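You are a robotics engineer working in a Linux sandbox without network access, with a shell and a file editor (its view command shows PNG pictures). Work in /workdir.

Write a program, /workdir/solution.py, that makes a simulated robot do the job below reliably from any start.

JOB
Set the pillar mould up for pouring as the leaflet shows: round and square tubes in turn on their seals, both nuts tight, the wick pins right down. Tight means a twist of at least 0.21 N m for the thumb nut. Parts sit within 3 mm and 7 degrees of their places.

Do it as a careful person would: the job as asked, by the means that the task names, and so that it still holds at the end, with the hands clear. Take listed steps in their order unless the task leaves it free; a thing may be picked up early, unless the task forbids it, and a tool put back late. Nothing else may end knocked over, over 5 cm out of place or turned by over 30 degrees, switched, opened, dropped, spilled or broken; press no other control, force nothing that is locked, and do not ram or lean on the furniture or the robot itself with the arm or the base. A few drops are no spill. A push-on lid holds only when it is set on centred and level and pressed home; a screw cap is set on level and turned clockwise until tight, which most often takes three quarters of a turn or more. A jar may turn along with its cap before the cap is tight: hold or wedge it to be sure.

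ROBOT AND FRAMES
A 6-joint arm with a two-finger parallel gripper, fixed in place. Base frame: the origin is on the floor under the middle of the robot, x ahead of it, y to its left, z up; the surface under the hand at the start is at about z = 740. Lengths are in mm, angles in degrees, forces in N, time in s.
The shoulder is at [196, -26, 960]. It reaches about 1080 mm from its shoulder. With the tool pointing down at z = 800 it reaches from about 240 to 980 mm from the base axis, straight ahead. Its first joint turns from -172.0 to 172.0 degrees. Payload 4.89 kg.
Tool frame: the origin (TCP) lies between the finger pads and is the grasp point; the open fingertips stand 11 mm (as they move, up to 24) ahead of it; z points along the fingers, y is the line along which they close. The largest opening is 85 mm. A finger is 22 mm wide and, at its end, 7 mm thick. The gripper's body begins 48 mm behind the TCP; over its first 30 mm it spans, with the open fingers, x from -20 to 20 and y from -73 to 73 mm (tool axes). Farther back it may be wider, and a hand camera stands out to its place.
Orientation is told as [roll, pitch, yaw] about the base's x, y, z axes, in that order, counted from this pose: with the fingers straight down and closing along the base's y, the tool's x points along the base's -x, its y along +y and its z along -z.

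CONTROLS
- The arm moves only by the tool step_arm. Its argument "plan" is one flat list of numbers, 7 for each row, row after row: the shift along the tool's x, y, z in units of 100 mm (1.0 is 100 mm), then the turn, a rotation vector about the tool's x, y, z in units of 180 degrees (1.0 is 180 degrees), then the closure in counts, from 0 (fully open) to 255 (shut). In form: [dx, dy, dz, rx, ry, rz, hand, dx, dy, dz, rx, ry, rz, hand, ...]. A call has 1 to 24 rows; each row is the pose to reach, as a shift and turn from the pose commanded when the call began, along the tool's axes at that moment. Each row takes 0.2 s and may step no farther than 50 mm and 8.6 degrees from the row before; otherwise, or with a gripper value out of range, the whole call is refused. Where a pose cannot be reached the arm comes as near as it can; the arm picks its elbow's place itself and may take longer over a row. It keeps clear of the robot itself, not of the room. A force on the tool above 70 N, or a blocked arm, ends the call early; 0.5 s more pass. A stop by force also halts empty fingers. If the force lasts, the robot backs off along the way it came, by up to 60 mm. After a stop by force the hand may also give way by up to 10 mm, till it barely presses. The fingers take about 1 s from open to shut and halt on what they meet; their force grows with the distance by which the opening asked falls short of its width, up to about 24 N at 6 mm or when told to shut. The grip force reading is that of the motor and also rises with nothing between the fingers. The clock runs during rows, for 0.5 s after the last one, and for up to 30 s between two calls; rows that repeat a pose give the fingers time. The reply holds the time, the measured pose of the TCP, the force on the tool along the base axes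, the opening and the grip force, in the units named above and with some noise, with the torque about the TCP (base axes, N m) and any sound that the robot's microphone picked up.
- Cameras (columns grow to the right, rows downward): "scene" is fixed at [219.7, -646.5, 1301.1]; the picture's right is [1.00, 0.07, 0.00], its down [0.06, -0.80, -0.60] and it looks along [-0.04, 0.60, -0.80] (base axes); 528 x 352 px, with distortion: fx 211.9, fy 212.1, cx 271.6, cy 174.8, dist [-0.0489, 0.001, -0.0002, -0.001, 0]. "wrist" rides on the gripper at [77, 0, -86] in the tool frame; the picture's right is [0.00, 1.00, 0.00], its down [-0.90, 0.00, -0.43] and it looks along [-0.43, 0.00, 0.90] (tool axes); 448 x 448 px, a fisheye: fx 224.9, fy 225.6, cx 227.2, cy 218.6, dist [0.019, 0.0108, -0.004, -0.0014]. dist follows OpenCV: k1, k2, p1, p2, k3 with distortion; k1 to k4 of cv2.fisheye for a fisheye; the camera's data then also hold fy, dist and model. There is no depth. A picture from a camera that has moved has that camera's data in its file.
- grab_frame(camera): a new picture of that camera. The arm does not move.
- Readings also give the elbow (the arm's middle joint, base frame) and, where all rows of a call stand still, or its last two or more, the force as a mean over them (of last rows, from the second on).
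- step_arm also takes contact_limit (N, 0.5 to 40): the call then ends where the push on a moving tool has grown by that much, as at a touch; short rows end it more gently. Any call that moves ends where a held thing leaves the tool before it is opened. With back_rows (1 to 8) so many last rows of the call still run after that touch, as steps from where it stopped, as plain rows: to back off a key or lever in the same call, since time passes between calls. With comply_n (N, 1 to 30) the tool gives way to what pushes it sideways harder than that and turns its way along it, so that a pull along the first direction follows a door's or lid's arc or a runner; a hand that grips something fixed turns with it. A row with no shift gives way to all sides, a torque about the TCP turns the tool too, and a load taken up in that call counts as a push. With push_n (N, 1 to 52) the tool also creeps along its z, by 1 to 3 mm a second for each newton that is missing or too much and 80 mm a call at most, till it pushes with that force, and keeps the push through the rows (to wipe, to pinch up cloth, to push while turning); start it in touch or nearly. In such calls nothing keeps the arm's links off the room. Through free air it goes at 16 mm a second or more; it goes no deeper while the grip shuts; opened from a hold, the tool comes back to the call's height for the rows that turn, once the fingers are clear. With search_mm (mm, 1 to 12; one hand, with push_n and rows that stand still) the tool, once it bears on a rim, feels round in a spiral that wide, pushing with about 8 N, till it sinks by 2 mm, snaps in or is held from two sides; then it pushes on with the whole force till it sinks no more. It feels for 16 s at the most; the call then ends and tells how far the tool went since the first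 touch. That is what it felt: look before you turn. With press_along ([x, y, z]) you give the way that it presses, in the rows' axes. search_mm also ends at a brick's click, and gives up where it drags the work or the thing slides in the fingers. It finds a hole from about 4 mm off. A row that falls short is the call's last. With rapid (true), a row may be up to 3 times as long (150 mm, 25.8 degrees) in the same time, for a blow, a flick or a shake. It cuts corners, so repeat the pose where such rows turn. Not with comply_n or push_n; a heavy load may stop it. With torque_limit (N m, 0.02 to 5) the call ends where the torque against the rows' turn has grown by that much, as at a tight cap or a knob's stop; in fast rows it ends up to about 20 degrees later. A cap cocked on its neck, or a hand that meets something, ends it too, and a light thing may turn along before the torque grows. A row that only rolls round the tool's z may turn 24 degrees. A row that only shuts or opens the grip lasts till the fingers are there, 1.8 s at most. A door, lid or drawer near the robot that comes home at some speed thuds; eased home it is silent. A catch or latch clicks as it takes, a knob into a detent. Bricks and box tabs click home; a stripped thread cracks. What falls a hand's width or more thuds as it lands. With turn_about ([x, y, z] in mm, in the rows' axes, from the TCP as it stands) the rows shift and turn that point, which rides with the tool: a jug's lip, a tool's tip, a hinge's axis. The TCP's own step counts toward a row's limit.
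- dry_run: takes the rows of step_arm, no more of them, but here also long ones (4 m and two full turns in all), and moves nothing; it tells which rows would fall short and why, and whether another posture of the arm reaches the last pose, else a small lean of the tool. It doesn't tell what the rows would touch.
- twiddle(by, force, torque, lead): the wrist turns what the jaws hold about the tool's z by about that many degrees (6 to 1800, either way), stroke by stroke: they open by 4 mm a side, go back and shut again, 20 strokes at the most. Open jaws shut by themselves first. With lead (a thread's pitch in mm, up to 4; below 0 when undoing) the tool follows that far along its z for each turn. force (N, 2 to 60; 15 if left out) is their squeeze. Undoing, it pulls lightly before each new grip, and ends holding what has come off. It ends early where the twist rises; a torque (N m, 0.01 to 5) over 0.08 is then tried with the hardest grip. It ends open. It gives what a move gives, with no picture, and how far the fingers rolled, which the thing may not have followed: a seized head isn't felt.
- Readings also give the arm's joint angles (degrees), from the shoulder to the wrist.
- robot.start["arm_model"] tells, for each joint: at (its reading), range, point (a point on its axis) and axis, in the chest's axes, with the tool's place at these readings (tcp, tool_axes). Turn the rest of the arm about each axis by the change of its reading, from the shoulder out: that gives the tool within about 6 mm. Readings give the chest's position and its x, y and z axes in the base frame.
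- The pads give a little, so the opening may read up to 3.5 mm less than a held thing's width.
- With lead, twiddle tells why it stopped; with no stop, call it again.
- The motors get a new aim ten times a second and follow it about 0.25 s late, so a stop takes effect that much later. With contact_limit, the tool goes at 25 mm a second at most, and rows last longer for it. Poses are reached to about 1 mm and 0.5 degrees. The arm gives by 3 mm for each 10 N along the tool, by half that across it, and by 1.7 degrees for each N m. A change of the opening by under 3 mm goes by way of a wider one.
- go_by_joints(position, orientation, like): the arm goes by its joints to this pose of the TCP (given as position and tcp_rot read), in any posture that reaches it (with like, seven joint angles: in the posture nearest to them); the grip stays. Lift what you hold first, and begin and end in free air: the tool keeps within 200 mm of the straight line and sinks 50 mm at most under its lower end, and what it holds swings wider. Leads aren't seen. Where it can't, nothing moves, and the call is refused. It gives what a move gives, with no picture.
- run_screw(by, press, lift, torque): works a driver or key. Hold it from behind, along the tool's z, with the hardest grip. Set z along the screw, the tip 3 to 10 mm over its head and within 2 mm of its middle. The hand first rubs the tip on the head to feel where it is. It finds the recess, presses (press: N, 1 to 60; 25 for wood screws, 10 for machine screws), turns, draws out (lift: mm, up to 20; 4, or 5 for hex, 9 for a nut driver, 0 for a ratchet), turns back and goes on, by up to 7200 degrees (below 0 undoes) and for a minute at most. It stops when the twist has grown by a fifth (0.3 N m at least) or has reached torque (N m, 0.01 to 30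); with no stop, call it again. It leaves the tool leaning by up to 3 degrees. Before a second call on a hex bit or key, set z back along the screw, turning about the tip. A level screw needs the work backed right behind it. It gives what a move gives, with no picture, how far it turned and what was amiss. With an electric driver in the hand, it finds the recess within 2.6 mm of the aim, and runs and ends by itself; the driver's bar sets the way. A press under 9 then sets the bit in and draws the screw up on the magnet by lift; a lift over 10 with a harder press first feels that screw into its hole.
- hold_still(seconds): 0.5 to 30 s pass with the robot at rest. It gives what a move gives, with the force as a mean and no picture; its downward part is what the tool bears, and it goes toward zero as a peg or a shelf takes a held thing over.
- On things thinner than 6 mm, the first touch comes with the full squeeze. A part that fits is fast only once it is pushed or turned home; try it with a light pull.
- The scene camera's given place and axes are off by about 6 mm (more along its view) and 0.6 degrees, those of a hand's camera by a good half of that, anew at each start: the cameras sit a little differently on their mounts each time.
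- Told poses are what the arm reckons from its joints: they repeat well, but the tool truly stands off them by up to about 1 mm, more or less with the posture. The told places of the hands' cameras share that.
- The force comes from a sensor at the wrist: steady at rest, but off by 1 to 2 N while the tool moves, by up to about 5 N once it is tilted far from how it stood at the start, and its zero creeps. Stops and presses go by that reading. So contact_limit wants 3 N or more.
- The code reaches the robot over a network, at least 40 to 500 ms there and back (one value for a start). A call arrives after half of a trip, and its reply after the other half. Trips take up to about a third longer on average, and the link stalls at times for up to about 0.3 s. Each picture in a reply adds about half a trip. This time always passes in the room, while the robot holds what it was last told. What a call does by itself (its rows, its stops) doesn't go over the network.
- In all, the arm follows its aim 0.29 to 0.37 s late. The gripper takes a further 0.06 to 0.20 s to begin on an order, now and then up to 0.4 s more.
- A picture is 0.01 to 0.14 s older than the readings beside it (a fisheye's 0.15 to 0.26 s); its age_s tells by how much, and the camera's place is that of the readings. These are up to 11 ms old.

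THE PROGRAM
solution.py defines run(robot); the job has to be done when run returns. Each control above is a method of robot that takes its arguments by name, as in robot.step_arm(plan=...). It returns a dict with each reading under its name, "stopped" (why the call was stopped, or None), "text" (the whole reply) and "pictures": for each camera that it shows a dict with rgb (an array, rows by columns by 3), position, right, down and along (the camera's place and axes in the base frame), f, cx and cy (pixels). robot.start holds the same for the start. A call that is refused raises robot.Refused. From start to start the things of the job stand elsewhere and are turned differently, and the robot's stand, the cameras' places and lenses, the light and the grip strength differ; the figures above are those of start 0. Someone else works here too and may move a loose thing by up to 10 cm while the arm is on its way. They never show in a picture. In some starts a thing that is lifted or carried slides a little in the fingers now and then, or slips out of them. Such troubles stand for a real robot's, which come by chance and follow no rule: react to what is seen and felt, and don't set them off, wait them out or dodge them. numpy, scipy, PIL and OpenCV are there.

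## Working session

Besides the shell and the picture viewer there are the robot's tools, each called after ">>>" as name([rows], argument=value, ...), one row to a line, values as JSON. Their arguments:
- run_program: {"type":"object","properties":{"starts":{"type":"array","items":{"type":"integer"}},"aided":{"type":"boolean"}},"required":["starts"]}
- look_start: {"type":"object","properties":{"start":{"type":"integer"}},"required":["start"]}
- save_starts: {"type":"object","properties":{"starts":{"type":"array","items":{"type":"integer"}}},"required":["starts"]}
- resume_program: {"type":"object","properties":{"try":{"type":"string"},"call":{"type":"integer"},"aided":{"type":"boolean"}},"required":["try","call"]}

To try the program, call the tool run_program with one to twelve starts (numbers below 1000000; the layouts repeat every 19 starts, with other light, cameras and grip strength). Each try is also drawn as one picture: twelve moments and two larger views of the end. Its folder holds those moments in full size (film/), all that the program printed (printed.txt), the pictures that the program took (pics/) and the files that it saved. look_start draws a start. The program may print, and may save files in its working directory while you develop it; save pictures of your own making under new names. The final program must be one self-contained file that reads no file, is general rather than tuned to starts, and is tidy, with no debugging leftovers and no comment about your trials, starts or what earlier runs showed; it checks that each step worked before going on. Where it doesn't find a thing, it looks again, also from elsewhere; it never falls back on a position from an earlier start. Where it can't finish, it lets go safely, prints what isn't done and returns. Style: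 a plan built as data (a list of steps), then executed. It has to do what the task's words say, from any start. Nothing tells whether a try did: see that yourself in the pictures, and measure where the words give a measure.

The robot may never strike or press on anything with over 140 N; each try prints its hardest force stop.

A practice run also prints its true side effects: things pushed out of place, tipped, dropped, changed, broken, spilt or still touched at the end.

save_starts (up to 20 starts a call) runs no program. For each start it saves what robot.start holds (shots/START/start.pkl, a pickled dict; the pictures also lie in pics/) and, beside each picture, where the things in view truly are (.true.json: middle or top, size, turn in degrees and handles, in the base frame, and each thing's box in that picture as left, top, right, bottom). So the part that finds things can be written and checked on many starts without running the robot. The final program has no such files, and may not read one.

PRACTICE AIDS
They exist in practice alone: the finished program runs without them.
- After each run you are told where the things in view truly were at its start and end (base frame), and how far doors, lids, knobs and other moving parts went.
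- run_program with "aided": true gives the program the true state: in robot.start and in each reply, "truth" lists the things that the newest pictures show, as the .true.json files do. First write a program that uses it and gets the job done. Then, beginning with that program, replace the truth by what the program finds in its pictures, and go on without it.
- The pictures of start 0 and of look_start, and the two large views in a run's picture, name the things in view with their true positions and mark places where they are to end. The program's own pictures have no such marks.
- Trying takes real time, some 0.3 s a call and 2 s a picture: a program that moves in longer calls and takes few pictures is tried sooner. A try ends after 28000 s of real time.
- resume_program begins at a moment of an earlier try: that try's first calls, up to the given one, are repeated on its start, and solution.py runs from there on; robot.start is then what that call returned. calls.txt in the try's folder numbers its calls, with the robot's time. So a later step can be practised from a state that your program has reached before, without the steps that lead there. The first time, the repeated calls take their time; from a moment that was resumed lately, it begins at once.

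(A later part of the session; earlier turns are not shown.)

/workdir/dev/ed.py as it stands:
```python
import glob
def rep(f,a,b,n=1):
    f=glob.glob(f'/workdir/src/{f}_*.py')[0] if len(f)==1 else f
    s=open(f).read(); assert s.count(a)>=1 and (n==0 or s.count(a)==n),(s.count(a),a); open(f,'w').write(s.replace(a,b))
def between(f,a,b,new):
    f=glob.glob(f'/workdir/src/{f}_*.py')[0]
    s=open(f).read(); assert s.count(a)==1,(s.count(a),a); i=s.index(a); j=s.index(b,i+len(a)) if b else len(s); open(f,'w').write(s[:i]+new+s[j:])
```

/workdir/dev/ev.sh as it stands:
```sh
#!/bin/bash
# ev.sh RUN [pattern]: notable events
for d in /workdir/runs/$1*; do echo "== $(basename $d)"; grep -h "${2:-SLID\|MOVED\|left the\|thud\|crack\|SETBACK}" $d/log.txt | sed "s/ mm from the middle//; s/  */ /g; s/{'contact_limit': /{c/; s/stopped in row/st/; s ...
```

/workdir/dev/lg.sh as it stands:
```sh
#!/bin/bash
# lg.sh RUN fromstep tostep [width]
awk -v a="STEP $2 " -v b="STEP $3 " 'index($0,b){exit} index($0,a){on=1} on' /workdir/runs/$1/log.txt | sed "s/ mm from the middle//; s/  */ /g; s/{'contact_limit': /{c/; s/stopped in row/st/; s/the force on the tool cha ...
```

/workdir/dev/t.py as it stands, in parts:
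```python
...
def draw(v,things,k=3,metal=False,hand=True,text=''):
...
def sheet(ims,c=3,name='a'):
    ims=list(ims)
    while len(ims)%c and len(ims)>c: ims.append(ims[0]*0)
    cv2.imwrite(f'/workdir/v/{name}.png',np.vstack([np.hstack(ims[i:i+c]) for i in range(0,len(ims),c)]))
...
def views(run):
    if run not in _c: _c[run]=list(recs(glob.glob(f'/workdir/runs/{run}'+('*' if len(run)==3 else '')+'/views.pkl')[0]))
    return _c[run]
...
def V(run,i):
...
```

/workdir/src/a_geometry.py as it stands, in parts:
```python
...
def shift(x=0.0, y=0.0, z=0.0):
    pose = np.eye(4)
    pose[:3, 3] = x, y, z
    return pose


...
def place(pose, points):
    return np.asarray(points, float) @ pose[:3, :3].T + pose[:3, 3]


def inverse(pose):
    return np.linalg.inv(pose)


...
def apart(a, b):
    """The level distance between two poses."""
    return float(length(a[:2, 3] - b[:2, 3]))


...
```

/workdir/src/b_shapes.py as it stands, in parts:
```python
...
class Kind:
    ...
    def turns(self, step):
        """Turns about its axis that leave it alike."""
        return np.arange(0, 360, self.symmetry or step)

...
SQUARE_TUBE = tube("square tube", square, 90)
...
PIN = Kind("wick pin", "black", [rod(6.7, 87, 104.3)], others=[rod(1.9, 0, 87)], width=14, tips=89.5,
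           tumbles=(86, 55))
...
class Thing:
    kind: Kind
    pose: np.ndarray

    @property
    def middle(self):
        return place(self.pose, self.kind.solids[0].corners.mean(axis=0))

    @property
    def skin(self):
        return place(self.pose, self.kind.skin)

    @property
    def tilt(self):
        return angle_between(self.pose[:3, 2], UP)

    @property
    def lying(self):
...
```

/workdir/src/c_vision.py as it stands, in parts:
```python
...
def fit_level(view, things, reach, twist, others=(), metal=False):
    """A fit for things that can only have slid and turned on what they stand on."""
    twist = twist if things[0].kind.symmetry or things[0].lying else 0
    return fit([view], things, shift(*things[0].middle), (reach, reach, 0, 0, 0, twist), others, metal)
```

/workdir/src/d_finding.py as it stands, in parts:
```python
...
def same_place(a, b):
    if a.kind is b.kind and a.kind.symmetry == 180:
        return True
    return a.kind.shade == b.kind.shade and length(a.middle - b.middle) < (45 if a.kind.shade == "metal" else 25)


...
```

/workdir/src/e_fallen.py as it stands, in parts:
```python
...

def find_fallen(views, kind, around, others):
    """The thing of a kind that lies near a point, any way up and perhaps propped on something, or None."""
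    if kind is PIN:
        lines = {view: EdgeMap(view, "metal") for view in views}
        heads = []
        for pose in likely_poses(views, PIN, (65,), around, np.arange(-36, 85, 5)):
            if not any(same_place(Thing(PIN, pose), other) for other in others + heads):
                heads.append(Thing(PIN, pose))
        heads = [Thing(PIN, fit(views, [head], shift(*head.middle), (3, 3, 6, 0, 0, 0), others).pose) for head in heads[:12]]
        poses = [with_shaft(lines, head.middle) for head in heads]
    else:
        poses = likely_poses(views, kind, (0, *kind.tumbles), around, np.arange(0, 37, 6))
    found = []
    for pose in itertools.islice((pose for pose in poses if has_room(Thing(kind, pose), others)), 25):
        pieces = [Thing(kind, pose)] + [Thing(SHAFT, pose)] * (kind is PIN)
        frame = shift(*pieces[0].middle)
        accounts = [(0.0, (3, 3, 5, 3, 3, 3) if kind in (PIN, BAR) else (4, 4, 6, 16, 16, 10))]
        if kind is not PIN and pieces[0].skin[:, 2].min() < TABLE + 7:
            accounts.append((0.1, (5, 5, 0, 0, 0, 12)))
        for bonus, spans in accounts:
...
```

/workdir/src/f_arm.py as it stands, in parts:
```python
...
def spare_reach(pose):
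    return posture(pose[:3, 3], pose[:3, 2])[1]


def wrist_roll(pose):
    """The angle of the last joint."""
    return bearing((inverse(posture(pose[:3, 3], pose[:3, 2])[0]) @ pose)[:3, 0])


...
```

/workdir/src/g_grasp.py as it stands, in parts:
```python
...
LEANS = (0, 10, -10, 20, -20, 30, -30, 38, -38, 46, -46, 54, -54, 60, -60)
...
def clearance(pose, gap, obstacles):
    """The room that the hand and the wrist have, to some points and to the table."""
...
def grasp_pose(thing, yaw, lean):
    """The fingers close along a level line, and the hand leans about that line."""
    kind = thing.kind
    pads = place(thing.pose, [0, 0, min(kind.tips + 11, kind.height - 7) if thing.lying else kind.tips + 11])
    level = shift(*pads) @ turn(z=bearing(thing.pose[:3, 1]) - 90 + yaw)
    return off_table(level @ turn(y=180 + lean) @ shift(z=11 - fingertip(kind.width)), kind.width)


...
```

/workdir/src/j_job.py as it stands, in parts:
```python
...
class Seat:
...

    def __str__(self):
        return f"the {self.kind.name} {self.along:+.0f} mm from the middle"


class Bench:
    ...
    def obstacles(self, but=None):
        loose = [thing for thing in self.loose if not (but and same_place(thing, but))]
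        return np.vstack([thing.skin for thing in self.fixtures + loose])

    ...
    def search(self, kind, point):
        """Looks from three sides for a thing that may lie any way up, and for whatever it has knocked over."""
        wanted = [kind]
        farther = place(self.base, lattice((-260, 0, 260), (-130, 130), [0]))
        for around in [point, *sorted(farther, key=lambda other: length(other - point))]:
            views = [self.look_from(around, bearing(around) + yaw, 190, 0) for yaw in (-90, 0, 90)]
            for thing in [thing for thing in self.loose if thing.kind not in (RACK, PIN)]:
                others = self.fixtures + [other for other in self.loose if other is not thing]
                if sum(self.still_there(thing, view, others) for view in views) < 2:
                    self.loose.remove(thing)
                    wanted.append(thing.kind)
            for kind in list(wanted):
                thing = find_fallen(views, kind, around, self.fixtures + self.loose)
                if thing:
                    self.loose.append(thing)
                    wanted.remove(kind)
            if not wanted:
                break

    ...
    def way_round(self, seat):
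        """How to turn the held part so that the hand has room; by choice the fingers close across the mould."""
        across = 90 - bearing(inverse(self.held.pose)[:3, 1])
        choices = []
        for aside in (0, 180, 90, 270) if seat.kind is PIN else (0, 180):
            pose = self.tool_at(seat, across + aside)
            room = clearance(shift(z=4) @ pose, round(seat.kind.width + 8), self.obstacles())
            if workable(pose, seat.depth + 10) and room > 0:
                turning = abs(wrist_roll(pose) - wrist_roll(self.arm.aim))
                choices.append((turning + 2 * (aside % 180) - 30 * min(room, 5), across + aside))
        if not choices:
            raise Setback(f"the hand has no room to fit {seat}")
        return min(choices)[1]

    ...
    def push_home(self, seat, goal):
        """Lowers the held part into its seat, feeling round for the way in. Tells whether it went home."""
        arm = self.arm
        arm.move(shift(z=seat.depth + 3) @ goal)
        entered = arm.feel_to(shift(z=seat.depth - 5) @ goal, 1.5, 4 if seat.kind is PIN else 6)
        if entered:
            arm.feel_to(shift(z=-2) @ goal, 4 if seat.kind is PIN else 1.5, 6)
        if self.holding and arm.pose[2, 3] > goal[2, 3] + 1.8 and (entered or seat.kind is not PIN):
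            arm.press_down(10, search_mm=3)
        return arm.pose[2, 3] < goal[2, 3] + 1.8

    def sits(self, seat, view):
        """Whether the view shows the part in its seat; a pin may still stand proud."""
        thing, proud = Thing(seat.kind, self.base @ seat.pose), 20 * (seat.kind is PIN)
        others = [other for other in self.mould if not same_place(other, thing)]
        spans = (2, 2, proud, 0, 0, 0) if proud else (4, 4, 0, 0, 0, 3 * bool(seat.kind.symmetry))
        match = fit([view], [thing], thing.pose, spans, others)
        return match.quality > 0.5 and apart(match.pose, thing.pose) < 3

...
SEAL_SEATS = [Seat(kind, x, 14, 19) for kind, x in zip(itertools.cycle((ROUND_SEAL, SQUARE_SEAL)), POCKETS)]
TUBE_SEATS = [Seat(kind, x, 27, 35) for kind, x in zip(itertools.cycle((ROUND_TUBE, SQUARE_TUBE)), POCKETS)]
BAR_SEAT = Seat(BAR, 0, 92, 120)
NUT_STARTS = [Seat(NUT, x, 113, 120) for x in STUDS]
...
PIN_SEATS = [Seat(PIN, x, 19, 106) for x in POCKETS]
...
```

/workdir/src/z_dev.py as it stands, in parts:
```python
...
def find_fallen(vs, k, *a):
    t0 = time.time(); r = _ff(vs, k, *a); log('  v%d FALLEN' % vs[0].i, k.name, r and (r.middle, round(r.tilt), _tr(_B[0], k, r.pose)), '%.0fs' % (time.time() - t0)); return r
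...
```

```bash
cd /workdir && cat > /tmp/e2.py <<'EOF'
exec(open('/workdir/dev/ed.py').read())
between('j','    def sits(self, seat, view):','    def in_the_way','''    def sits(self, seat, view):
        """Whether the view shows the part in its seat; a pin may still stand proud."""
        for proud in range(0, 21 if seat.kind is PIN else 1, 4):
            thing = Thing(seat.kind, self.base @ seat.pose @ shift(z=proud))
            match = fit_level(view, [thing], 4, 3, [other for other in self.mould if not same_place(other, thing)])
            if match.quality > 0.5 and apart(match.pose, thing.pose) < 3:
                return True
        return False

''')
EOF
python3 /tmp/e2.py; cat > /tmp/t1.py <<'EOF'
exec(open('/workdir/dev/t.py').read())
ims=[]
for run in ('015_start22','015_start25','015_start26','015_start27'):
    R=views(run); out=[]
    for i,r in enumerate(R):
        if r['by']=='install':
            v=V(run,i); b=v.b
            seat=(SEAL_SEATS+TUBE_SEATS+[BAR_SEAT]+NUT_STARTS+PIN_SEATS)[len(b.fitted)]
            t=Thing(seat.kind,b.base@seat.pose); m=fit_level(v,[t],4,3,b.mould)
            out.append('%d:%.2f/%.1f'%(b.sits(seat,v),m.quality,apart(m.pose,t.pose)))
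            if len(b.fitted)==14: ims.append(draw(v,[Thing(PIN,m.pose)],k=4,hand=False)[700:1300,600:1200])
    print(*out)
sheet(ims,2)
EOF
python3 /tmp/t1.py
```

```text
1:0.98/0.9 1:0.98/0.3 1:0.99/0.3 1:0.94/0.3 1:0.95/0.1 1:0.96/0.5 1:0.92/1.5 1:0.96/0.6 1:0.95/0.6 1:0.98/0.6 1:0.83/2.6 1:0.85/0.2 1:0.96/0.8 1:0.76/0.2 1:0.78/0.3 1:0.78/0.1 1:0.93/0.4 1:0.84/0.2
1:0.98/0.3 1:0.98/0.7 1:0.99/0.5 1:0.93/0.3 1:0.95/0.5 1:0.81/1.0 1:0.87/0.3 1:0.92/0.8 1:0.94/0.1 1:0.99/0.4 1:0.81/0.3 1:0.98/0.6 1:0.93/0.9 1:0.61/1.0 1:0.74/0.3 1:0.83/0.2 1:0.93/0.5 1:0.75/0.4
1:0.99/0.5 1:0.99/0.4 1:0.98/0.4 1:0.96/0.1 1:0.96/0.3 1:0.96/0.2 1:0.94/1.5 1:0.97/0.0 1:0.96/0.2 1:0.99/0.2 1:0.86/0.2 1:0.89/0.4 1:0.97/0.7 1:0.89/0.4 1:0.82/0.4 1:0.84/0.1 1:0.93/0.2 1:0.93/0.1
1:0.97/0.3 1:0.92/0.5 1:0.95/0.1 1:0.91/0.6 1:0.92/1.1 1:0.92/0.4 1:0.86/0.7 1:0.91/0.6 1:0.94/0.6 1:0.96/0.1 1:0.79/0.5 1:0.98/0.3 1:0.97/0.7 1:0.72/0.2 1:0.69/0.7 1:0.78/0.7 1:0.88/0.4 1:0.81/0.5
```

View /workdir/v/a.png

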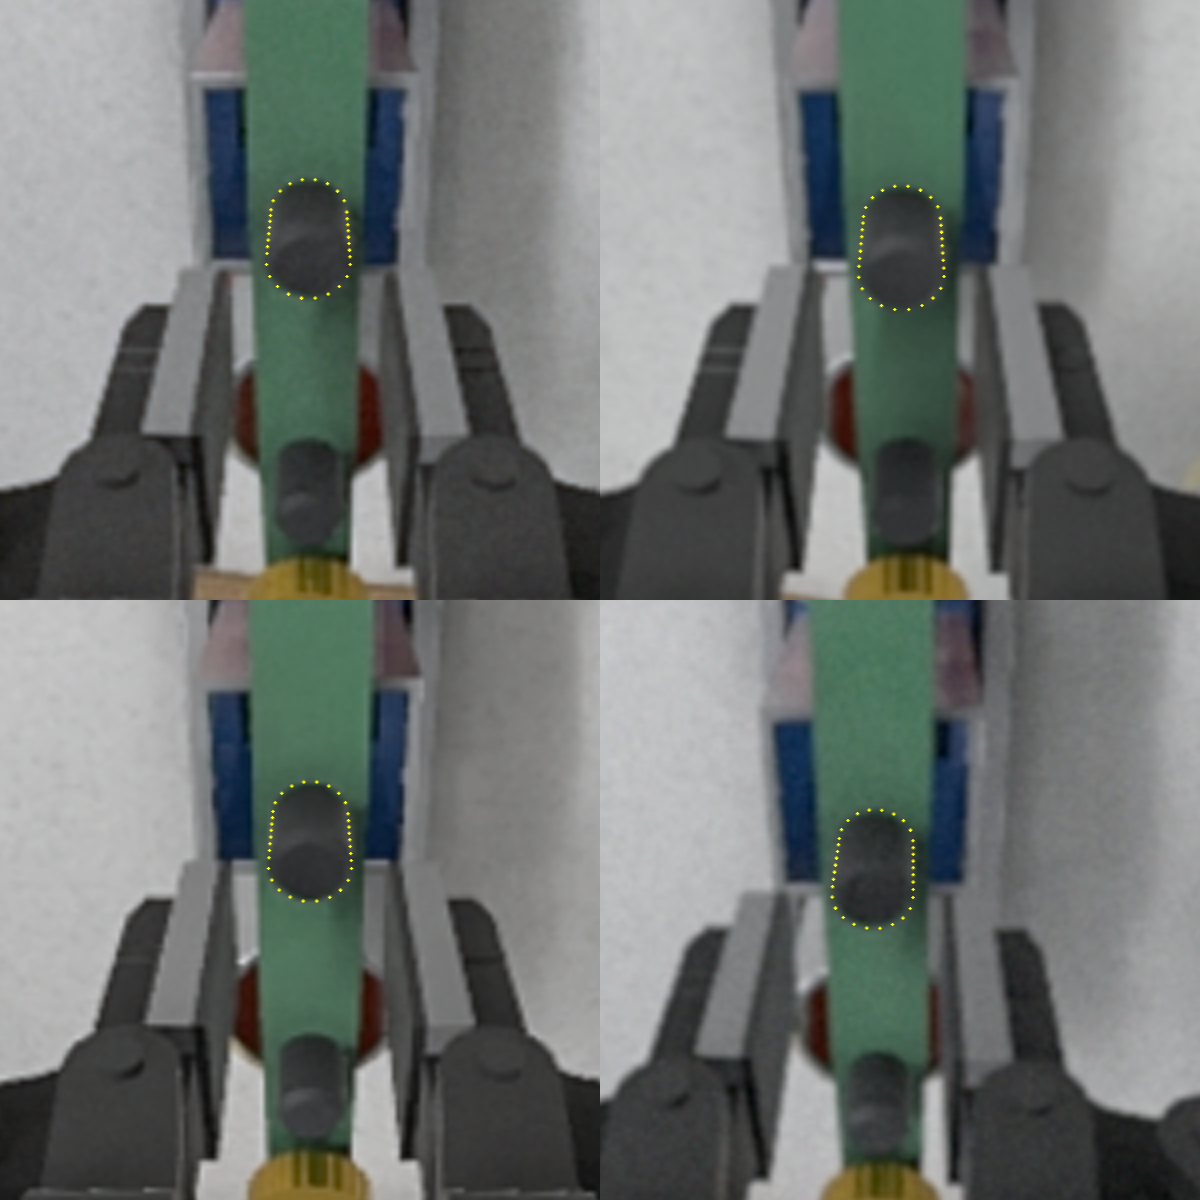

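```bash
cd /workdir && cat > /tmp/e2.py <<'EOF'
exec(open('/workdir/dev/ed.py').read())
rep('j','apart(match.pose, thing.pose) < 3:','apart(match.pose, thing.pose) < 4:')
rep('j','''    def __str__(self):''','''    @property
    def slack(self):
        """How far short of its place the part may be let go; the pins are pressed down afterwards."""
        return 7 if self.kind is PIN else 1.8

    def __str__(self):''')
rep('j','goal[2, 3] + 1.8','goal[2, 3] + seat.slack',2)
rep('j','clearance(shift(z=4) @ pose, round(seat','clearance(shift(z=seat.slack) @ pose, round(seat')
rep('e','def find_fallen(views, kind, around, others):','def find_fallen(views, kind, around, others, ledges):')
rep('e','any way up and perhaps propped on something, or None."""','any way up, low down or on a ledge of some height, or None."""')
rep('e','around, np.arange(0, 37, 6))','around, [*range(0, 37, 6), *ledges])')
rep('j','''                thing = find_fallen(views, kind, around, self.fixtures + self.loose)''','''                ledges = {seat.height + seat.kind.height for seat in self.fitted} | {NUT_STARTS[0].height}
                thing = find_fallen(views, kind, around, self.fixtures + self.loose, ledges)''')
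EOF
python3 /tmp/e2.py; python3 dev/build.py
```

```text
1583 lines
```

>>> run_program(starts=[2,19,21,23,24,28], aided=true)

```text
start 2: the program ran to its end; ended at 464 s after 246 calls; force stops 0; side effects: none; picture: runs/017_start2/film.png
truly, at the start (base frame, mm): mould base middle [722.0, -310.0, 800.0], turned -134.0 degrees; round mould seal middle [716.0, -102.0, 750.0], turned -140.0 degrees; round mould tube middle [881.0, -56.0, 772.0], turned 30.0 degrees; wick pin middle [466.0, -506.0, 799.0], turned -133.0 degrees; square mould seal middle [695.0, -183.0, 750.0], turned -118.0 degrees; square mould tube middle [809.0, -88.0, 772.0], turned -140.0 degrees; wick pin middle [496.0, -537.0, 799.0], turned -133.0 degrees; round mould seal middle [561.0, -275.0, 750.0], turned 139.0 degrees; round mould tube middle [1025.0, -103.0, 772.0], turned -123.0 degrees; wick pin middle [531.0, -568.0, 799.0], turned -133.0 degrees; square mould seal middle [504.0, -333.0, 750.0], turned 114.0 degrees; square mould tube middle [1057.0, -279.0, 772.0], turned -89.0 degrees; wick pin middle [562.0, -599.0, 799.0], turned -133.0 degrees; round mould seal middle [639.0, -238.0, 750.0], turned -121.0 degrees; round mould tube middle [947.0, -148.0, 772.0], turned 112.0 degrees; wick pin middle [596.0, -628.0, 799.0], turned -133.0 degrees
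truly, at the end (base frame, mm): mould base middle [722.0, -310.0, 800.0], turned -134.0 degrees; round mould seal middle [802.0, -227.0, 764.0], turned -134.0 degrees; round mould tube middle [722.0, -310.0, 799.0], turned -14.0 degrees; wick pin middle [466.0, -506.0, 799.0], turned -133.0 degrees; square mould seal middle [682.0, -352.0, 764.0], turned 46.0 degrees; square mould tube middle [682.0, -352.0, 799.0], turned 136.0 degrees; wick pin middle [496.0, -537.0, 799.0], turned -133.0 degrees; round mould seal middle [722.0, -309.0, 764.0], turned -134.0 degrees; round mould tube middle [1025.0, -103.0, 772.0], turned -123.0 degrees; wick pin middle [531.0, -568.0, 799.0], turned -133.0 degrees; square mould seal middle [762.0, -268.0, 764.0], turned 135.0 degrees; square mould tube middle [1057.0, -279.0, 772.0], turned -89.0 degrees; wick pin middle [562.0, -599.0, 799.0], turned -133.0 degrees; round mould seal middle [641.0, -393.0, 764.0], turned -134.0 degrees; round mould tube middle [641.0, -393.0, 799.0], turned 101.0 degrees; wick pin middle [596.0, -628.0, 799.0], turned -133.0 degrees
fit the seals: stopped in row 13: the held thing left the tool; the commanded pose is now the measured one
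fit the tubes: the square tube is not between the fingers
fit the tubes: no square tube is to be seen where the hand can take it
fit the tubes: no square tube is to be seen where the hand can take it
fit the tubes: no square tube is to be seen where the hand can take it
fit the tubes: no square tube is to be seen where the hand can take it
fit the tubes: no square tube is to be seen where the hand can take it
fit the tubes: no square tube is to be seen where the hand can take it
fit the tubes: no square tube is to be seen where the hand can take it
Not done: fit the tubes; fit the clamp bar; put the nuts on; run the nuts down; tighten the nuts; fit the wick pins; press the wick pins down; take the hand away
sim 463 real 709 calls 246 views 80

start 19: the program ran to its end; ended at 1528 s after 560 calls; force stops 0; side effects: none; picture: runs/017_start19/film.png
truly, at the start (base frame, mm): mould base middle [481.0, -385.0, 800.0], turned -135.0 degrees; round mould seal middle [600.0, -137.0, 750.0], turned 9.0 degrees; round mould tube middle [653.0, -62.0, 772.0], turned -34.0 degrees; wick pin middle [252.0, -532.0, 799.0], turned -139.0 degrees; square mould seal middle [486.0, -252.0, 750.0], turned -37.0 degrees; square mould tube middle [648.0, -204.0, 772.0], turned -136.0 degrees; wick pin middle [279.0, -566.0, 799.0], turned -139.0 degrees; round mould seal middle [360.0, -340.0, 750.0], turned 20.0 degrees; round mould tube middle [737.0, -152.0, 772.0], turned 92.0 degrees; wick pin middle [311.0, -600.0, 799.0], turned -139.0 degrees; square mould seal middle [286.0, -378.0, 750.0], turned -32.0 degrees; square mould tube middle [802.0, -347.0, 772.0], turned 35.0 degrees; wick pin middle [338.0, -634.0, 799.0], turned -139.0 degrees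; round mould seal middle [442.0, -308.0, 750.0], turned -125.0 degrees; round mould tube middle [702.0, -253.0, 772.0], turned -111.0 degrees; wick pin middle [368.0, -667.0, 799.0], turned -139.0 degrees
truly, at the end (base frame, mm): mould base middle [481.0, -385.0, 800.0], turned -135.0 degrees; round mould seal middle [564.0, -304.0, 764.0], turned -45.0 degrees; round mould tube middle [564.0, -304.0, 799.0], turned -80.0 degrees; wick pin middle [440.0, -426.0, 811.0], turned -121.0 degrees; square mould seal middle [440.0, -426.0, 764.0], turned -136.0 degrees; square mould tube middle [440.0, -426.0, 799.0], turned 135.0 degrees; wick pin middle [398.0, -467.0, 811.0], turned -120.0 degrees; round mould seal middle [481.0, -386.0, 764.0], turned -45.0 degrees; round mould tube middle [481.0, -385.0, 799.0], turned 51.0 degrees; wick pin middle [482.0, -385.0, 811.0], turned -122.0 degrees; square mould seal middle [523.0, -345.0, 764.0], turned 134.0 degrees; square mould tube middle [523.0, -345.0, 799.0], turned -45.0 degrees; wick pin middle [523.0, -345.0, 811.0], turned -121.0 degrees; round mould seal middle [399.0, -467.0, 764.0], turned 134.0 degrees; round mould tube middle [398.0, -467.0, 799.0], turned 122.0 degrees; wick pin middle [564.0, -304.0, 811.0], turned -105.0 degrees
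fit the tubes: stopped in row 8: the held thing left the tool; the commanded pose is now the measured one
put the nuts on: stopped in row 12: the held thing left the tool; the commanded pose is now the measured one
The mould is set up.
sim 1528 real 2672 calls 560 views 114

start 21: the program ran to its end; ended at 425 s after 223 calls; force stops 0; side effects: none; picture: runs/017_start21/film.png
truly, at the start (base frame, mm): mould base middle [722.0, -310.0, 800.0], turned -134.0 degrees; round mould seal middle [716.0, -102.0, 750.0], turned -140.0 degrees; round mould tube middle [881.0, -56.0, 772.0], turned 30.0 degrees; wick pin middle [466.0, -506.0, 799.0], turned -133.0 degrees; square mould seal middle [695.0, -183.0, 750.0], turned -118.0 degrees; square mould tube middle [809.0, -88.0, 772.0], turned -140.0 degrees; wick pin middle [496.0, -537.0, 799.0], turned -133.0 degrees; round mould seal middle [561.0, -275.0, 750.0], turned 139.0 degrees; round mould tube middle [1025.0, -103.0, 772.0], turned -123.0 degrees; wick pin middle [531.0, -568.0, 799.0], turned -133.0 degrees; square mould seal middle [504.0, -333.0, 750.0], turned 114.0 degrees; square mould tube middle [1057.0, -279.0, 772.0], turned -89.0 degrees; wick pin middle [562.0, -599.0, 799.0], turned -133.0 degrees; round mould seal middle [639.0, -238.0, 750.0], turned -121.0 degrees; round mould tube middle [947.0, -148.0, 772.0], turned 112.0 degrees; wick pin middle [596.0, -628.0, 799.0], turned -133.0 degrees
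truly, at the end (base frame, mm): mould base middle [722.0, -310.0, 800.0], turned -134.0 degrees; round mould seal middle [803.0, -226.0, 764.0], turned 136.0 degrees; round mould tube middle [723.0, -310.0, 799.0], turned -14.0 degrees; wick pin middle [466.0, -506.0, 799.0], turned -133.0 degrees; square mould seal middle [681.0, -352.0, 764.0], turned 46.0 degrees; square mould tube middle [682.0, -352.0, 799.0], turned 136.0 degrees; wick pin middle [496.0, -537.0, 799.0], turned -133.0 degrees; round mould seal middle [722.0, -310.0, 764.0], turned -134.0 degrees; round mould tube middle [1025.0, -103.0, 772.0], turned -123.0 degrees; wick pin middle [531.0, -568.0, 799.0], turned -133.0 degrees; square mould seal middle [762.0, -268.0, 764.0], turned 136.0 degrees; square mould tube middle [1057.0, -279.0, 772.0], turned -89.0 degrees; wick pin middle [562.0, -599.0, 799.0], turned -133.0 degrees; round mould seal middle [641.0, -393.0, 764.0], turned -134.0 degrees; round mould tube middle [641.0, -394.0, 799.0], turned 68.0 degrees; wick pin middle [596.0, -628.0, 799.0], turned -133.0 degrees
fit the seals: the round seal is not between the fingers
fit the tubes: no square tube is to be seen where the hand can take it
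fit the tubes: no square tube is to be seen where the hand can take it
fit the tubes: no square tube is to be seen where the hand can take it
fit the tubes: no square tube is to be seen where the hand can take it
fit the tubes: no square tube is to be seen where the hand can take it
fit the tubes: no square tube is to be seen where the hand can take it
fit the tubes: no square tube is to be seen where the hand can take it
Not done: fit the tubes; fit the clamp bar; put the nuts on; run the nuts down; tighten the nuts; fit the wick pins; press the wick pins down; take the hand away
sim 424 real 601 calls 223 views 74

start 23: the program ran to its end; ended at 1119 s after 469 calls; force stops 0; side effects: none; picture: runs/017_start23/film.png
truly, at the start (base frame, mm): mould base middle [593.0, -398.0, 800.0], turned -134.0 degrees; round mould seal middle [633.0, -219.0, 750.0], turned 56.0 degrees; round mould tube middle [678.0, -113.0, 772.0], turned 98.0 degrees; wick pin middle [305.0, -555.0, 799.0], turned -139.0 degrees; square mould seal middle [519.0, -274.0, 750.0], turned -9.0 degrees; square mould tube middle [794.0, -193.0, 772.0], turned -51.0 degrees; wick pin middle [332.0, -589.0, 799.0], turned -139.0 degrees; round mould seal middle [495.0, -367.0, 750.0], turned 89.0 degrees; round mould tube middle [764.0, -35.0, 772.0], turned -113.0 degrees; wick pin middle [364.0, -623.0, 799.0], turned -139.0 degrees; square mould seal middle [351.0, -360.0, 750.0], turned -135.0 degrees; square mould tube middle [889.0, -249.0, 772.0], turned -68.0 degrees; wick pin middle [391.0, -657.0, 799.0], turned -139.0 degrees; round mould seal middle [420.0, -302.0, 750.0], turned -83.0 degrees; round mould tube middle [814.0, -315.0, 772.0], turned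 42.0 degrees; wick pin middle [422.0, -690.0, 799.0], turned -139.0 degrees
truly, at the end (base frame, mm): mould base middle [593.0, -398.0, 800.0], turned -135.0 degrees; round mould seal middle [593.0, -398.0, 764.0], turned -45.0 degrees; round mould tube middle [592.0, -398.0, 799.0], turned 68.0 degrees; wick pin middle [634.0, -356.0, 811.0], turned -104.0 degrees; square mould seal middle [552.0, -439.0, 764.0], turned -135.0 degrees; square mould tube middle [552.0, -440.0, 799.0], turned -45.0 degrees; wick pin middle [552.0, -440.0, 811.0], turned -120.0 degrees; round mould seal middle [511.0, -481.0, 764.0], turned 135.0 degrees; round mould tube middle [674.0, -315.0, 799.0], turned -142.0 degrees; wick pin middle [511.0, -481.0, 811.0], turned -119.0 degrees; square mould seal middle [633.0, -357.0, 764.0], turned 45.0 degrees; square mould tube middle [633.0, -357.0, 799.0], turned -45.0 degrees; wick pin middle [593.0, -398.0, 811.0], turned -120.0 degrees; round mould seal middle [674.0, -316.0, 764.0], turned -45.0 degrees; round mould tube middle [511.0, -481.0, 799.0], turned 42.0 degrees; wick pin middle [675.0, -315.0, 811.0], turned -105.0 degrees
fit the seals: the round seal is not between the fingers
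fit the seals: the round seal is askew in the fingers
fit the tubes: stopped in row 9: the held thing left the tool; the commanded pose is now the measured one
The mould is set up.
sim 1119 real 1776 calls 469 views 98

start 24: the program ran to its end; ended at 466 s after 290 calls; force stops 0; side effects: none; picture: runs/017_start24/film.png
truly, at the start (base frame, mm): mould base middle [538.0, -330.0, 800.0], turned -131.0 degrees; round mould seal middle [456.0, -138.0, 750.0], turned -49.0 degrees; round mould tube middle [587.0, -19.0, 772.0], turned -148.0 degrees; wick pin middle [246.0, -463.0, 799.0], turned -141.0 degrees; square mould seal middle [514.0, -197.0, 750.0], turned -104.0 degrees; square mould tube middle [665.0, -131.0, 772.0], turned -132.0 degrees; wick pin middle [271.0, -498.0, 799.0], turned -141.0 degrees; round mould seal middle [389.0, -313.0, 750.0], turned -122.0 degrees; round mould tube middle [854.0, -165.0, 772.0], turned -78.0 degrees; wick pin middle [302.0, -533.0, 799.0], turned -141.0 degrees; square mould seal middle [333.0, -387.0, 750.0], turned -160.0 degrees; square mould tube middle [814.0, -253.0, 772.0], turned -59.0 degrees; wick pin middle [327.0, -568.0, 799.0], turned -141.0 degrees; round mould seal middle [420.0, -228.0, 750.0], turned -159.0 degrees; round mould tube middle [673.0, -330.0, 772.0], turned -129.0 degrees; wick pin middle [357.0, -602.0, 799.0], turned -141.0 degrees
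truly, at the end (base frame, mm): mould base middle [537.0, -330.0, 800.0], turned -132.0 degrees; round mould seal middle [614.0, -243.0, 764.0], turned -42.0 degrees; round mould tube middle [537.0, -330.0, 799.0], turned -175.0 degrees; wick pin middle [246.0, -463.0, 799.0], turned -141.0 degrees; square mould seal middle [499.0, -373.0, 764.0], turned 48.0 degrees; square mould tube middle [499.0, -373.0, 799.0], turned -132.0 degrees; wick pin middle [271.0, -498.0, 799.0], turned -141.0 degrees; round mould seal middle [537.0, -330.0, 764.0], turned -132.0 degrees; round mould tube middle [615.0, -243.0, 799.0], turned -119.0 degrees; wick pin middle [302.0, -533.0, 799.0], turned -141.0 degrees; square mould seal middle [575.0, -286.0, 764.0], turned -42.0 degrees; square mould tube middle [576.0, -286.0, 799.0], turned -42.0 degrees; wick pin middle [327.0, -568.0, 799.0], turned -141.0 degrees; round mould seal middle [460.0, -417.0, 764.0], turned -132.0 degrees; round mould tube middle [460.0, -416.0, 799.0], turned -125.0 degrees; wick pin middle [357.0, -602.0, 799.0], turned -141.0 degrees
put the nuts on: the fingers met something on their way to the thumb nut
put the nuts on: the fingers met something on their way to the thumb nut
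put the nuts on: the fingers met something on their way to the thumb nut
put the nuts on: the fingers met something on their way to the thumb nut
put the nuts on: the fingers met something on their way to the thumb nut
put the nuts on: the fingers met something on their way to the thumb nut
put the nuts on: the fingers met something on their way to the thumb nut
Not done: put the nuts on; run the nuts down; tighten the nuts; fit the wick pins; press the wick pins down; take the hand away
sim 466 real 719 calls 290 views 71

start 28: the program ran to its end; ended at 843 s after 429 calls; force stops 0; side effects: none; picture: runs/017_start28/film.png
truly, at the start (base frame, mm): mould base middle [667.0, -351.0, 800.0], turned -131.0 degrees; round mould seal middle [723.0, -93.0, 750.0], turned -18.0 degrees; round mould tube middle [779.0, 5.0, 772.0], turned -115.0 degrees; wick pin middle [374.0, -464.0, 799.0], turned -143.0 degrees; square mould seal middle [586.0, -244.0, 750.0], turned -173.0 degrees; square mould tube middle [818.0, -103.0, 772.0], turned -138.0 degrees; wick pin middle [399.0, -499.0, 799.0], turned -143.0 degrees; round mould seal middle [511.0, -297.0, 750.0], turned -15.0 degrees; round mould tube middle [864.0, -37.0, 772.0], turned -16.0 degrees; wick pin middle [428.0, -535.0, 799.0], turned -143.0 degrees; square mould seal middle [441.0, -345.0, 750.0], turned 162.0 degrees; square mould tube middle [931.0, -179.0, 772.0], turned -135.0 degrees; wick pin middle [453.0, -571.0, 799.0], turned -143.0 degrees; round mould seal middle [646.0, -162.0, 750.0], turned 155.0 degrees; round mould tube middle [842.0, -223.0, 772.0], turned -123.0 degrees; wick pin middle [482.0, -606.0, 799.0], turned -143.0 degrees
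truly, at the end (base frame, mm): mould base middle [667.0, -351.0, 800.0], turned -131.0 degrees; round mould seal middle [744.0, -263.0, 764.0], turned -131.0 degrees; round mould tube middle [743.0, -264.0, 799.0], turned -156.0 degrees; wick pin middle [706.0, -307.0, 811.0], turned -116.0 degrees; square mould seal middle [629.0, -395.0, 764.0], turned 49.0 degrees; square mould tube middle [629.0, -395.0, 799.0], turned 139.0 degrees; wick pin middle [668.0, -351.0, 811.0], turned -117.0 degrees; round mould seal middle [667.0, -350.0, 764.0], turned -41.0 degrees; round mould tube middle [667.0, -351.0, 799.0], turned -57.0 degrees; wick pin middle [591.0, -438.0, 811.0], turned -71.0 degrees; square mould seal middle [706.0, -307.0, 764.0], turned -131.0 degrees; square mould tube middle [705.0, -307.0, 799.0], turned 139.0 degrees; wick pin middle [629.0, -395.0, 811.0], turned -131.0 degrees; round mould seal middle [591.0, -439.0, 764.0], turned 139.0 degrees; round mould tube middle [591.0, -439.0, 799.0], turned 151.0 degrees; wick pin middle [743.0, -263.0, 811.0], turned -116.0 degrees
fit the seals: the square seal is not between the fingers
The mould is set up.
sim 842 real 1397 calls 429 views 86
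```

```bash
cd /workdir; cp -r src src_017; dev/ev.sh 017 "SLID\|MOVED\|left the\|thud\|crack\|SETBACK\|FALLEN\|SPOT\|pressed" 150 | grep -v "SETBACK st" | uniq -f1 -w40; grep STEP runs/017_start19/log.txt | awk '{printf "%s:%s ", $3,$1}'
```

```text
== 017_start19
 176.1 #116 {} [682.3, -269.5, 845.1] gap 0.0 j6 70.2 st 8: the held thing left the tool; the commanded pose is now the measured one
 188.5 v33 FALLEN round tube (array([ 693. , -250.1, 772.5]), 0, 'true-est [ 0. 0.1 -0.5] tilt 0') 24s
 374.4 SPOT clamp bar [ 375. -325. 747.] tilt 0 lean 20
 460.2 #278 {} [531.8, -462.8, 808.0] gap 0.0 j6 126.3 st 12: the held thing left the tool; the commanded pose is now the measured one
 474.4 v73 FALLEN thumb nut (array([ 528.8, -461.9, 745.2]), 180, '') 10s
 494.1 SPOT thumb nut [ 575. -475. 754.2] tilt 90 lean 30
 520.3 v78 FALLEN thumb nut (array([ 574.2, -475.3, 754.2]), 90, '') 9s
 542.9 SPOT thumb nut [ 575. -475. 749.8] tilt 0 lean 36
1503.0 pressed 0.3998830801946518
1514.8 pressed 0.29988308019462906
1520.6 pressed 0.19988308019460632
1526.4 pressed 0.29988308019462906
== 017_start2
 115.2 v21 hold [ 4.2 -0. 30.7 8.1 0. ] 0.13/0.57 0.31/0.63 0.52/0.61 SLID true-est [-0.5 3.5 -4.8] tilt 5
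 132.1 v22 hold [ 4.2 -0.1 35.7 8.1 0. ] 0.24/0.56 0.59/0.59 0.72/0.57 SLID true-est [ 1.3 1.7 -1.2] tilt 0
 191.8 #106 {} [771.1, -179.2, 808.3] gap 0.0 j6 -68.2 st 13: the held thing left the tool; the commanded pose is now the measured one
 209.5 v30 FALLEN round seal (array([ 735.2, -129.4, 746.5]), 0, 'true-est [-0.2 0.4 -0.5] tilt 0') 20s
 273.1 v39 hold [-0.2 0. 69.1 -0. 0. ] 0.51/0.68 0.87/0.71 0.88/0.71 SLID true-est [0.1 0.1 0.2] tilt 0
 295.2 SETBACK the square tube is not between the fingers v43 0.00/0.00 [808.9, -88.0, 970.0]
 367.3 SETBACK no square tube is to be seen where the hand can take it v55 0.00/0.00 [886.2, -231.9, 1040.0]
== 017_start21
 126.4 v21 hold [ 0.3 0.1 30.7 0.2 -0. ] 0.38/0.63 0.89/0.66 0.90/0.66 SLID true-est [-0.3 -0.2 0. ] tilt 0
 181.7 SETBACK the round seal is not between the fingers v29 0.00/0.00 [717.7, -100.7, 969.7]
 324.9 SETBACK no square tube is to be seen where the hand can take it v49 0.00/0.00 [886.8, -232.0, 1039.8]
== 017_start23
 175.0 SETBACK the round seal is not between the fingers v29 0.99/0.97 [421.8, -301.7, 969.5]
 193.6 SETBACK the round seal is askew in the fingers v32 0.20/0.66 [674.0, -314.5, 804.5]
 193.6 SPOT round seal [ 500. -325. 746.5] tilt 0 lean 0
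 220.5 v34 FALLEN round seal (array([ 497.8, -327.9, 746.5]), 0, 'true-est [ 0.2 -0.1 -0.5] tilt 0') 20s
 350.1 v51 hold [-0.3 0.1 65.6 -0.2 0. ] 0.85/0.68 0.82/0.69 0.83/0.68 SLID true-est [ 0.1 -0.2 -0.3] tilt 0
 372.0 #197 {} [855.0, -275.8, 845.3] gap 0.0 j6 -50.3 st 9: the held thing left the tool; the commanded pose is now the measured one
 389.2 v55 FALLEN square tube (array([ 885.5, -240.2, 772.5]), 0, 'true-est [-0.5 0.2 -0.5] tilt 0') 31s
1090.6 pressed 0.49988308019456085
1097.2 pressed 0.6998830801946063
1103.9 pressed 0.49988308019456085
1117.2 pressed 0.5998830801945836
== 017_start24
 406.7 SETBACK the fingers met something on their way to the thumb nut v64 1.00/0.97 [368.3, -452.8, 784.5]
== 017_start28
 130.7 SETBACK the square seal is not between the fingers v25 1.00/0.97 [441.3, -346.0, 970.1]
 816.0 pressed 0.49988308019456085
 822.2 pressed 0.3998830801946518
 828.3 pressed 0.49988308019456085
 834.5 pressed 0.5998830801945836
 840.6 pressed 0.3998830801946518
0:0.0 1:20.6 2:36.4 3:61.5 4:88.3 5:112.8 6:138.1 7:165.3 7:188.5 8:239.4 9:267.0 10:295.1 11:322.1 12:349.1 13:417.9 14:443.6 14:474.4 15:583.6 16:640.9 17:704.4 18:903.7 19:967.3 20:1083.1 21:1333.1 22:1378.5 23:1406.5 24:1435.3 25:1465.3 26:1496.9 27:1503.0 28:1508.9 29:1514.8 30:1520.6 31:1526.4 
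```

```bash
cd /workdir && dev/lg.sh 017_start19 17 21 330 | grep -v "{c7}"; echo; dev/lg.sh 017_start2 4 5 170; echo;  dev/lg.sh 017_start23 6 7 170; cat dev/sv.py
```

```text
 704.4 STEP 17 tighten the nuts call 391 real 1196
 713.9 #396 {} [370.3, -494.6, 872.3] F [0.5, 0.6, -0.3] T [-0.09, 0.09, 0.01] gap 44.1 j6 -21.2 fingers rolled: 818.0 | strokes: 10
 799.2 #401 {} [369.6, -494.3, 872.7] F [0.6, 0.3, 0.1] T [-0.05, 0.07, 0.0] gap 44.5 j6 -78.7 fingers rolled: 581.0 | strokes: 7
 863.7 #406 {} [370.0, -494.5, 873.3] F [0.6, -0.4, 0.8] T [0.05, 0.08, 0.01] gap 44.5 j6 13.7 fingers rolled: 306.0 | strokes: 5 | stopped: the twist at the wrist rose to the torque asked for
 903.7 STEP 18 tighten the nuts call 406 real 1662
 910.8 #411 {} [592.7, -275.8, 873.1] F [0.4, -0.2, 1.2] T [0.0, 0.06, 0.0] gap 45.2 j6 -71.6 fingers rolled: 483.0 | strokes: 7 | stopped: the twist at the wrist rose to the torque asked for
 967.3 STEP 19 tighten the nuts call 411 real 1755
 974.7 #416 {} [369.8, -494.5, 873.1] F [-0.1, 0.3, 0.4] T [-0.07, -0.05, 0.03] gap 44.8 j6 149.8 fingers rolled: 930.0 | strokes: 7
1051.0 #422 {} [370.2, -494.6, 873.2] F [0.9, -0.9, 0.3] T [0.1, 0.12, 0.0] gap 44.5 j6 15.0 fingers rolled: 315.0 | strokes: 4 | stopped: the twist at the wrist rose to the torque asked for
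1083.1 STEP 20 tighten the nuts call 422 real 1922
1090.3 #427 {} [591.9, -275.9, 873.0] F [1.3, -0.6, -0.2] T [0.07, 0.16, 0.01] gap 45.2 j6 20.8 fingers rolled: 679.0 | strokes: 8
1166.6 #432 {} [592.7, -275.8, 872.8] F [0.6, 0.3, 0.6] T [-0.06, 0.07, -0.01] gap 44.8 j6 148.9 fingers rolled: 930.0 | strokes: 6
1240.0 #438 {} [592.6, -274.9, 873.3] F [0.2, -0.4, 1.1] T [0.09, 0.02, 0.02] gap 45.2 j6 50.4 fingers rolled: 858.0 | strokes: 7
1319.3 #443 {} [592.3, -275.7, 874.8] F [0.6, 0.4, 0.9] T [-0.06, 0.07, 0.0] gap 44.1 j6 -37.7 fingers rolled: 20.0 | strokes: 2 | stopped: the twist at the wrist rose to the torque asked for

 95.7 STEP 4 fit the seals call 57 real 145
 100.8 v19 observe 2 1 3 2 1 2 1 5
 100.8 grasp round seal [ 561.7 -275.3 0. 49. ] lean 0 roll -1 open 62 merit -0.0 true-est [-0.7 0.3 -0.5] tilt 0
 104.5 #63 {c7} [561.7, -275.8, 767.8] F [0.1, -0.1, 0.3] T [0.01, 0.02, 0.0] gap 61.9 j6 -1.3 
 109.6 v20 picked [ 0.3 0. 27.8 0.1 0. ] 0.96/0.99 0.46/0.99 gap 46.0
 115.2 v21 hold [ 4.2 -0. 30.7 8.1 0. ] 0.13/0.57 0.31/0.63 0.52/0.61 SLID true-est [-0.5 3.5 -4.8] tilt 5
 115.2 v21 mould [ 0. -0.3 0. -0.1] 0.89/0.46 
 117.3 #69 {c6} [721.7, -310.0, 793.8] F [0.4, 0.3, 0.1] T [-0.04, 0.04, 0.02] gap 35.1 j6 -84.1 st 4: force
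 118.8 #70 {'push_n': 10, 'search_mm': 3} [721.3, -310.7, 791.3] F [-0.1, -0.5, -0.5] T [-0.08, 0.03, -0.04] gap 35.1 j6 -84.1 the tool went since the first touch: [-0.3,
 132.1 v22 hold [ 4.2 -0.1 35.7 8.1 0. ] 0.24/0.56 0.59/0.59 0.72/0.57 SLID true-est [ 1.3 1.7 -1.2] tilt 0
 133.4 #75 {c6} [720.4, -311.3, 793.6] F [-0.2, 0.5, -0.6] T [-0.1, 0.01, 0.0] gap 35.1 j6 -84.5 st 6: force
 135.7 #76 {'push_n': 10, 'search_mm': 3} [720.6, -310.5, 791.4] F [-0.2, -0.8, -0.6] T [-0.12, 0.06, -0.04] gap 35.1 j6 -84.7 the tool went since the first touch: [0.0, 
 147.5 let go at [-1.2 0.3 15.4]
 150.5 v23 sits True [0.4 0.2 0. 0.7] 0.95/0.75 true-est [ 0. 0.7 -0.5] tilt 0

 158.8 STEP 6 fit the seals call 89 real 206
 164.1 v27 observe 1 0 3 2 1 2 1 5
 164.1 grasp round seal [ 421.8 -301.8 0. 6.6] lean 0 roll -63 open 62 merit -0.0 true-est [-1.8 -0.2 -0.5] tilt 0
 167.9 #96 {c7} [422.0, -302.2, 767.7] F [0.0, -0.4, 0.6] T [0.04, 0.03, 0.01] gap 62.0 j6 -63.1 
 175.0 v29 observe 1 0 3 2 1 2 1 5
 175.0 SETBACK the round seal is not between the fingers v29 0.99/0.97 [421.8, -301.7, 969.5]
 175.0 STEP 6 fit the seals call 100 real 223
 178.3 v30 observe 1 0 3 2 1 2 1 5
 178.3 grasp round seal [ 467.4 -367.5 0. -0.3] lean 0 roll -56 open 62 merit -0.0 true-est [-2.4 0.5 -0.5] tilt 0
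 182.2 #105 {c7} [467.0, -368.0, 767.7] F [0.3, -0.1, 0.8] T [-0.01, 0.07, 0.0] gap 62.0 j6 -55.9 
 187.6 v31 picked [ 1.2 0. 27.7 0.2 0. ] 0.89/0.99 0.45/0.96 gap 46.0
 187.6 #108 {} [674.0, -314.5, 804.5] F [-5.1, 1.3, 8.5] T [-0.06, 0.08, -0.06] gap 34.0 j6 -83.7 
 193.6 SETBACK the round seal is askew in the fingers v32 0.20/0.66 [674.0, -314.5, 804.5]
 193.6 SPOT round seal [ 500. -325. 746.5] tilt 0 lean 0
 199.0 #111 {c4} [501.2, -324.7, 780.5] F [0.0, -0.3, 0.0] T [0.03, 0.02, -0.01] gap 34.4 j6 -90.7 st 12: force
 202.1 let go at [-12.9 116.8 12.8]
 220.5 v34 FALLEN round seal (array([ 497.8, -327.9, 746.5]), 0, 'true-est [ 0.2 -0.1 -0.5] tilt 0') 20s
 220.5 STEP 6 fit the seals call 122 real 301
 241.7 v37 observe 1 0 3 2 1 2 1 5
 241.7 grasp round seal [ 500.1 -327.3 0. 25.4] lean 0 roll -76 open 62 merit -0.0 true-est [-2.1 -0.7 -0.5] tilt 0
 245.5 #127 {c7} [500.6, -327.8, 767.8] F [-0.3, -0.2, 0.0] T [0.02, -0.01, 0.0] gap 62.0 j6 -76.3 
 250.9 v38 picked [ 2. 0. 27.8 0.1 0. ] 0.90/0.99 0.47/0.97 gap 46.0
 256.2 v39 hold [ 2.3 -0. 27.8 0.1 0. ] 0.86/0.62 0.88/0.64 0.89/0.62 true-est [-0.2 0. -0.2] tilt 0
 256.2 v39 mould [-0.6 -0.4 0. -0.6] 0.89/0.28 
 257.9 #133 {c6} [675.9, -314.0, 782.2] F [2.4, -1.9, 2.6] T [0.02, -0.01, -0.07] gap 46.0 j6 -83.5 
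 259.9 #134 {c6} [675.9, -314.1, 782.2] F [2.5, -1.2, 4.6] T [0.03, 0.06, -0.07] gap 46.0 j6 -83.5 
 261.2 let go at [115.9 -0.6 14.4]
 264.6 v40 sits True [ 0.1 -1.1 0. -0.1] 0.94/0.76 true-est [ 0.9 -0.7 -0.5] tilt 0
"""sv.py RUN scale i j k ... : logged views with the believed things drawn (prefix r = raw)"""
exec(open('/workdir/dev/t.py').read())
k=float(sys.argv[2]); ims=[]
for a in sys.argv[3:]:
    v=V(sys.argv[1],int(a.lstrip('r'))); b=v.b
    ims.append(draw(v,[] if a[0]=='r' or b.base is None else b.mould+b.loose+b.in_hand(),k,hand=False,text=a+' '+v.by)[:int(370*k)])
sheet(ims,max(1,int(1900//(448*k))))
```

```bash
cd /workdir && cat > /tmp/t1.py <<'EOF'
exec(open('/workdir/dev/t.py').read())
ims=[]
for run,i,raw in (('017_start24',64,0),('017_start23',32,1),('017_start2',21,1),('017_start21',49,0)):
    v=V(run,i); b=v.b
    ims.append(draw(v,[] if raw else b.mould+b.loose,2,hand=False,text=run)[:740])
sheet(ims,2)
v=V('017_start21',49); b=v.b
for t in b.loose: print(t.kind.name,t.middle,place(inverse(b.base),t.middle))
t=[t for t in b.loose if t.kind is SQUARE_TUBE][0]
for yaw in t.kind.turns(15):
    print(yaw,[(l,round(spare_reach(shift(z=45)@grasp_pose(t,yaw,l))),round(wrist_roll(grasp_pose(t,yaw,l))),round(clearance(grasp_pose(t,yaw,l),50,b.obstacles(but=t)))) for l in LEANS if spare_reach(grasp_pose(t,yaw,l))>-25])
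EOF
python3 /tmp/t1.py; grep "grasp square tube" runs/015_start21/log.txt runs/009_start2/log.txt runs/010_start2/log.txt
```

```text
square tube [1056.76 -278.53  772.5 ] [ 255.48 -218.41   32.5 ]
round tube [1024.5  -103.56  772.5 ] [358.65 -73.46  32.5 ]
clamp bar [ 784.36 -489.34  747.  ] [ -85.48 -169.56    7.  ]
thumb nut [ 558.74 -443.85  749.75] [-209.86   24.1     9.75]
thumb nut [ 609.17 -513.71  749.75] [-224.91  -60.73    9.75]
pin rack [ 529.4  -569.45  763.  ] [-320.46  -42.26   23.  ]
wick pin [ 594.98 -631.09  841.95] [-319.08 -132.24  101.95]
wick pin [ 562.19 -600.27  841.95] [-319.77  -87.25  101.95]
wick pin [ 529.4  -569.45  841.95] [-320.46  -42.26  101.95]
wick pin [ 496.61 -538.63  841.95] [-321.15    2.74  101.95]
wick pin [ 463.83 -507.81  841.95] [-321.85   47.73  101.95]
0 [(-30, -1, -24, 4), (-38, 22, -23, 1), (-46, 38, -21, -1), (-54, 49, -19, -4), (-60, 51, -16, -15)]
90 []
180 [(30, -1, 156, 4), (38, 22, 157, 1), (46, 38, 159, -1), (54, 49, 161, -4), (60, 51, 164, -15)]
270 []
runs/015_start21/log.txt: 280.0   grasp square tube [808.3 -86.9   0.   39.9] lean 0 roll 33 open 58 merit 8.0 true-est [ 0.7 -1.1 -0.5] tilt 0
runs/015_start21/log.txt: 347.4   grasp square tube [1057.5 -278.7    0.     1.3] lean 38 roll -23 open 58 merit -3.4 true-est [-0.5 -0.3 -0.5] tilt 0
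runs/015_start21/log.txt: 376.7   grasp square tube [ 914.3 -101.2    0.    89.8] lean 0 roll -15 open 58 merit 8.0 true-est [-0.3  0.2 -0.5] tilt 0
runs/010_start2/log.txt: 237.7   grasp square tube [807.7 -85.2   0.   40.1] lean 0 roll 33 open 58 merit 8.0 true-est [ 1.3 -2.8 -0.5] tilt 0
runs/010_start2/log.txt: 318.2   grasp square tube [1057.4 -277.     0.     1.3] lean 38 roll -23 open 58 merit -3.4 true-est [-0.4 -2.  -0.5] tilt 0grep: runs/009_start2/log.txt: No such file or directory
```

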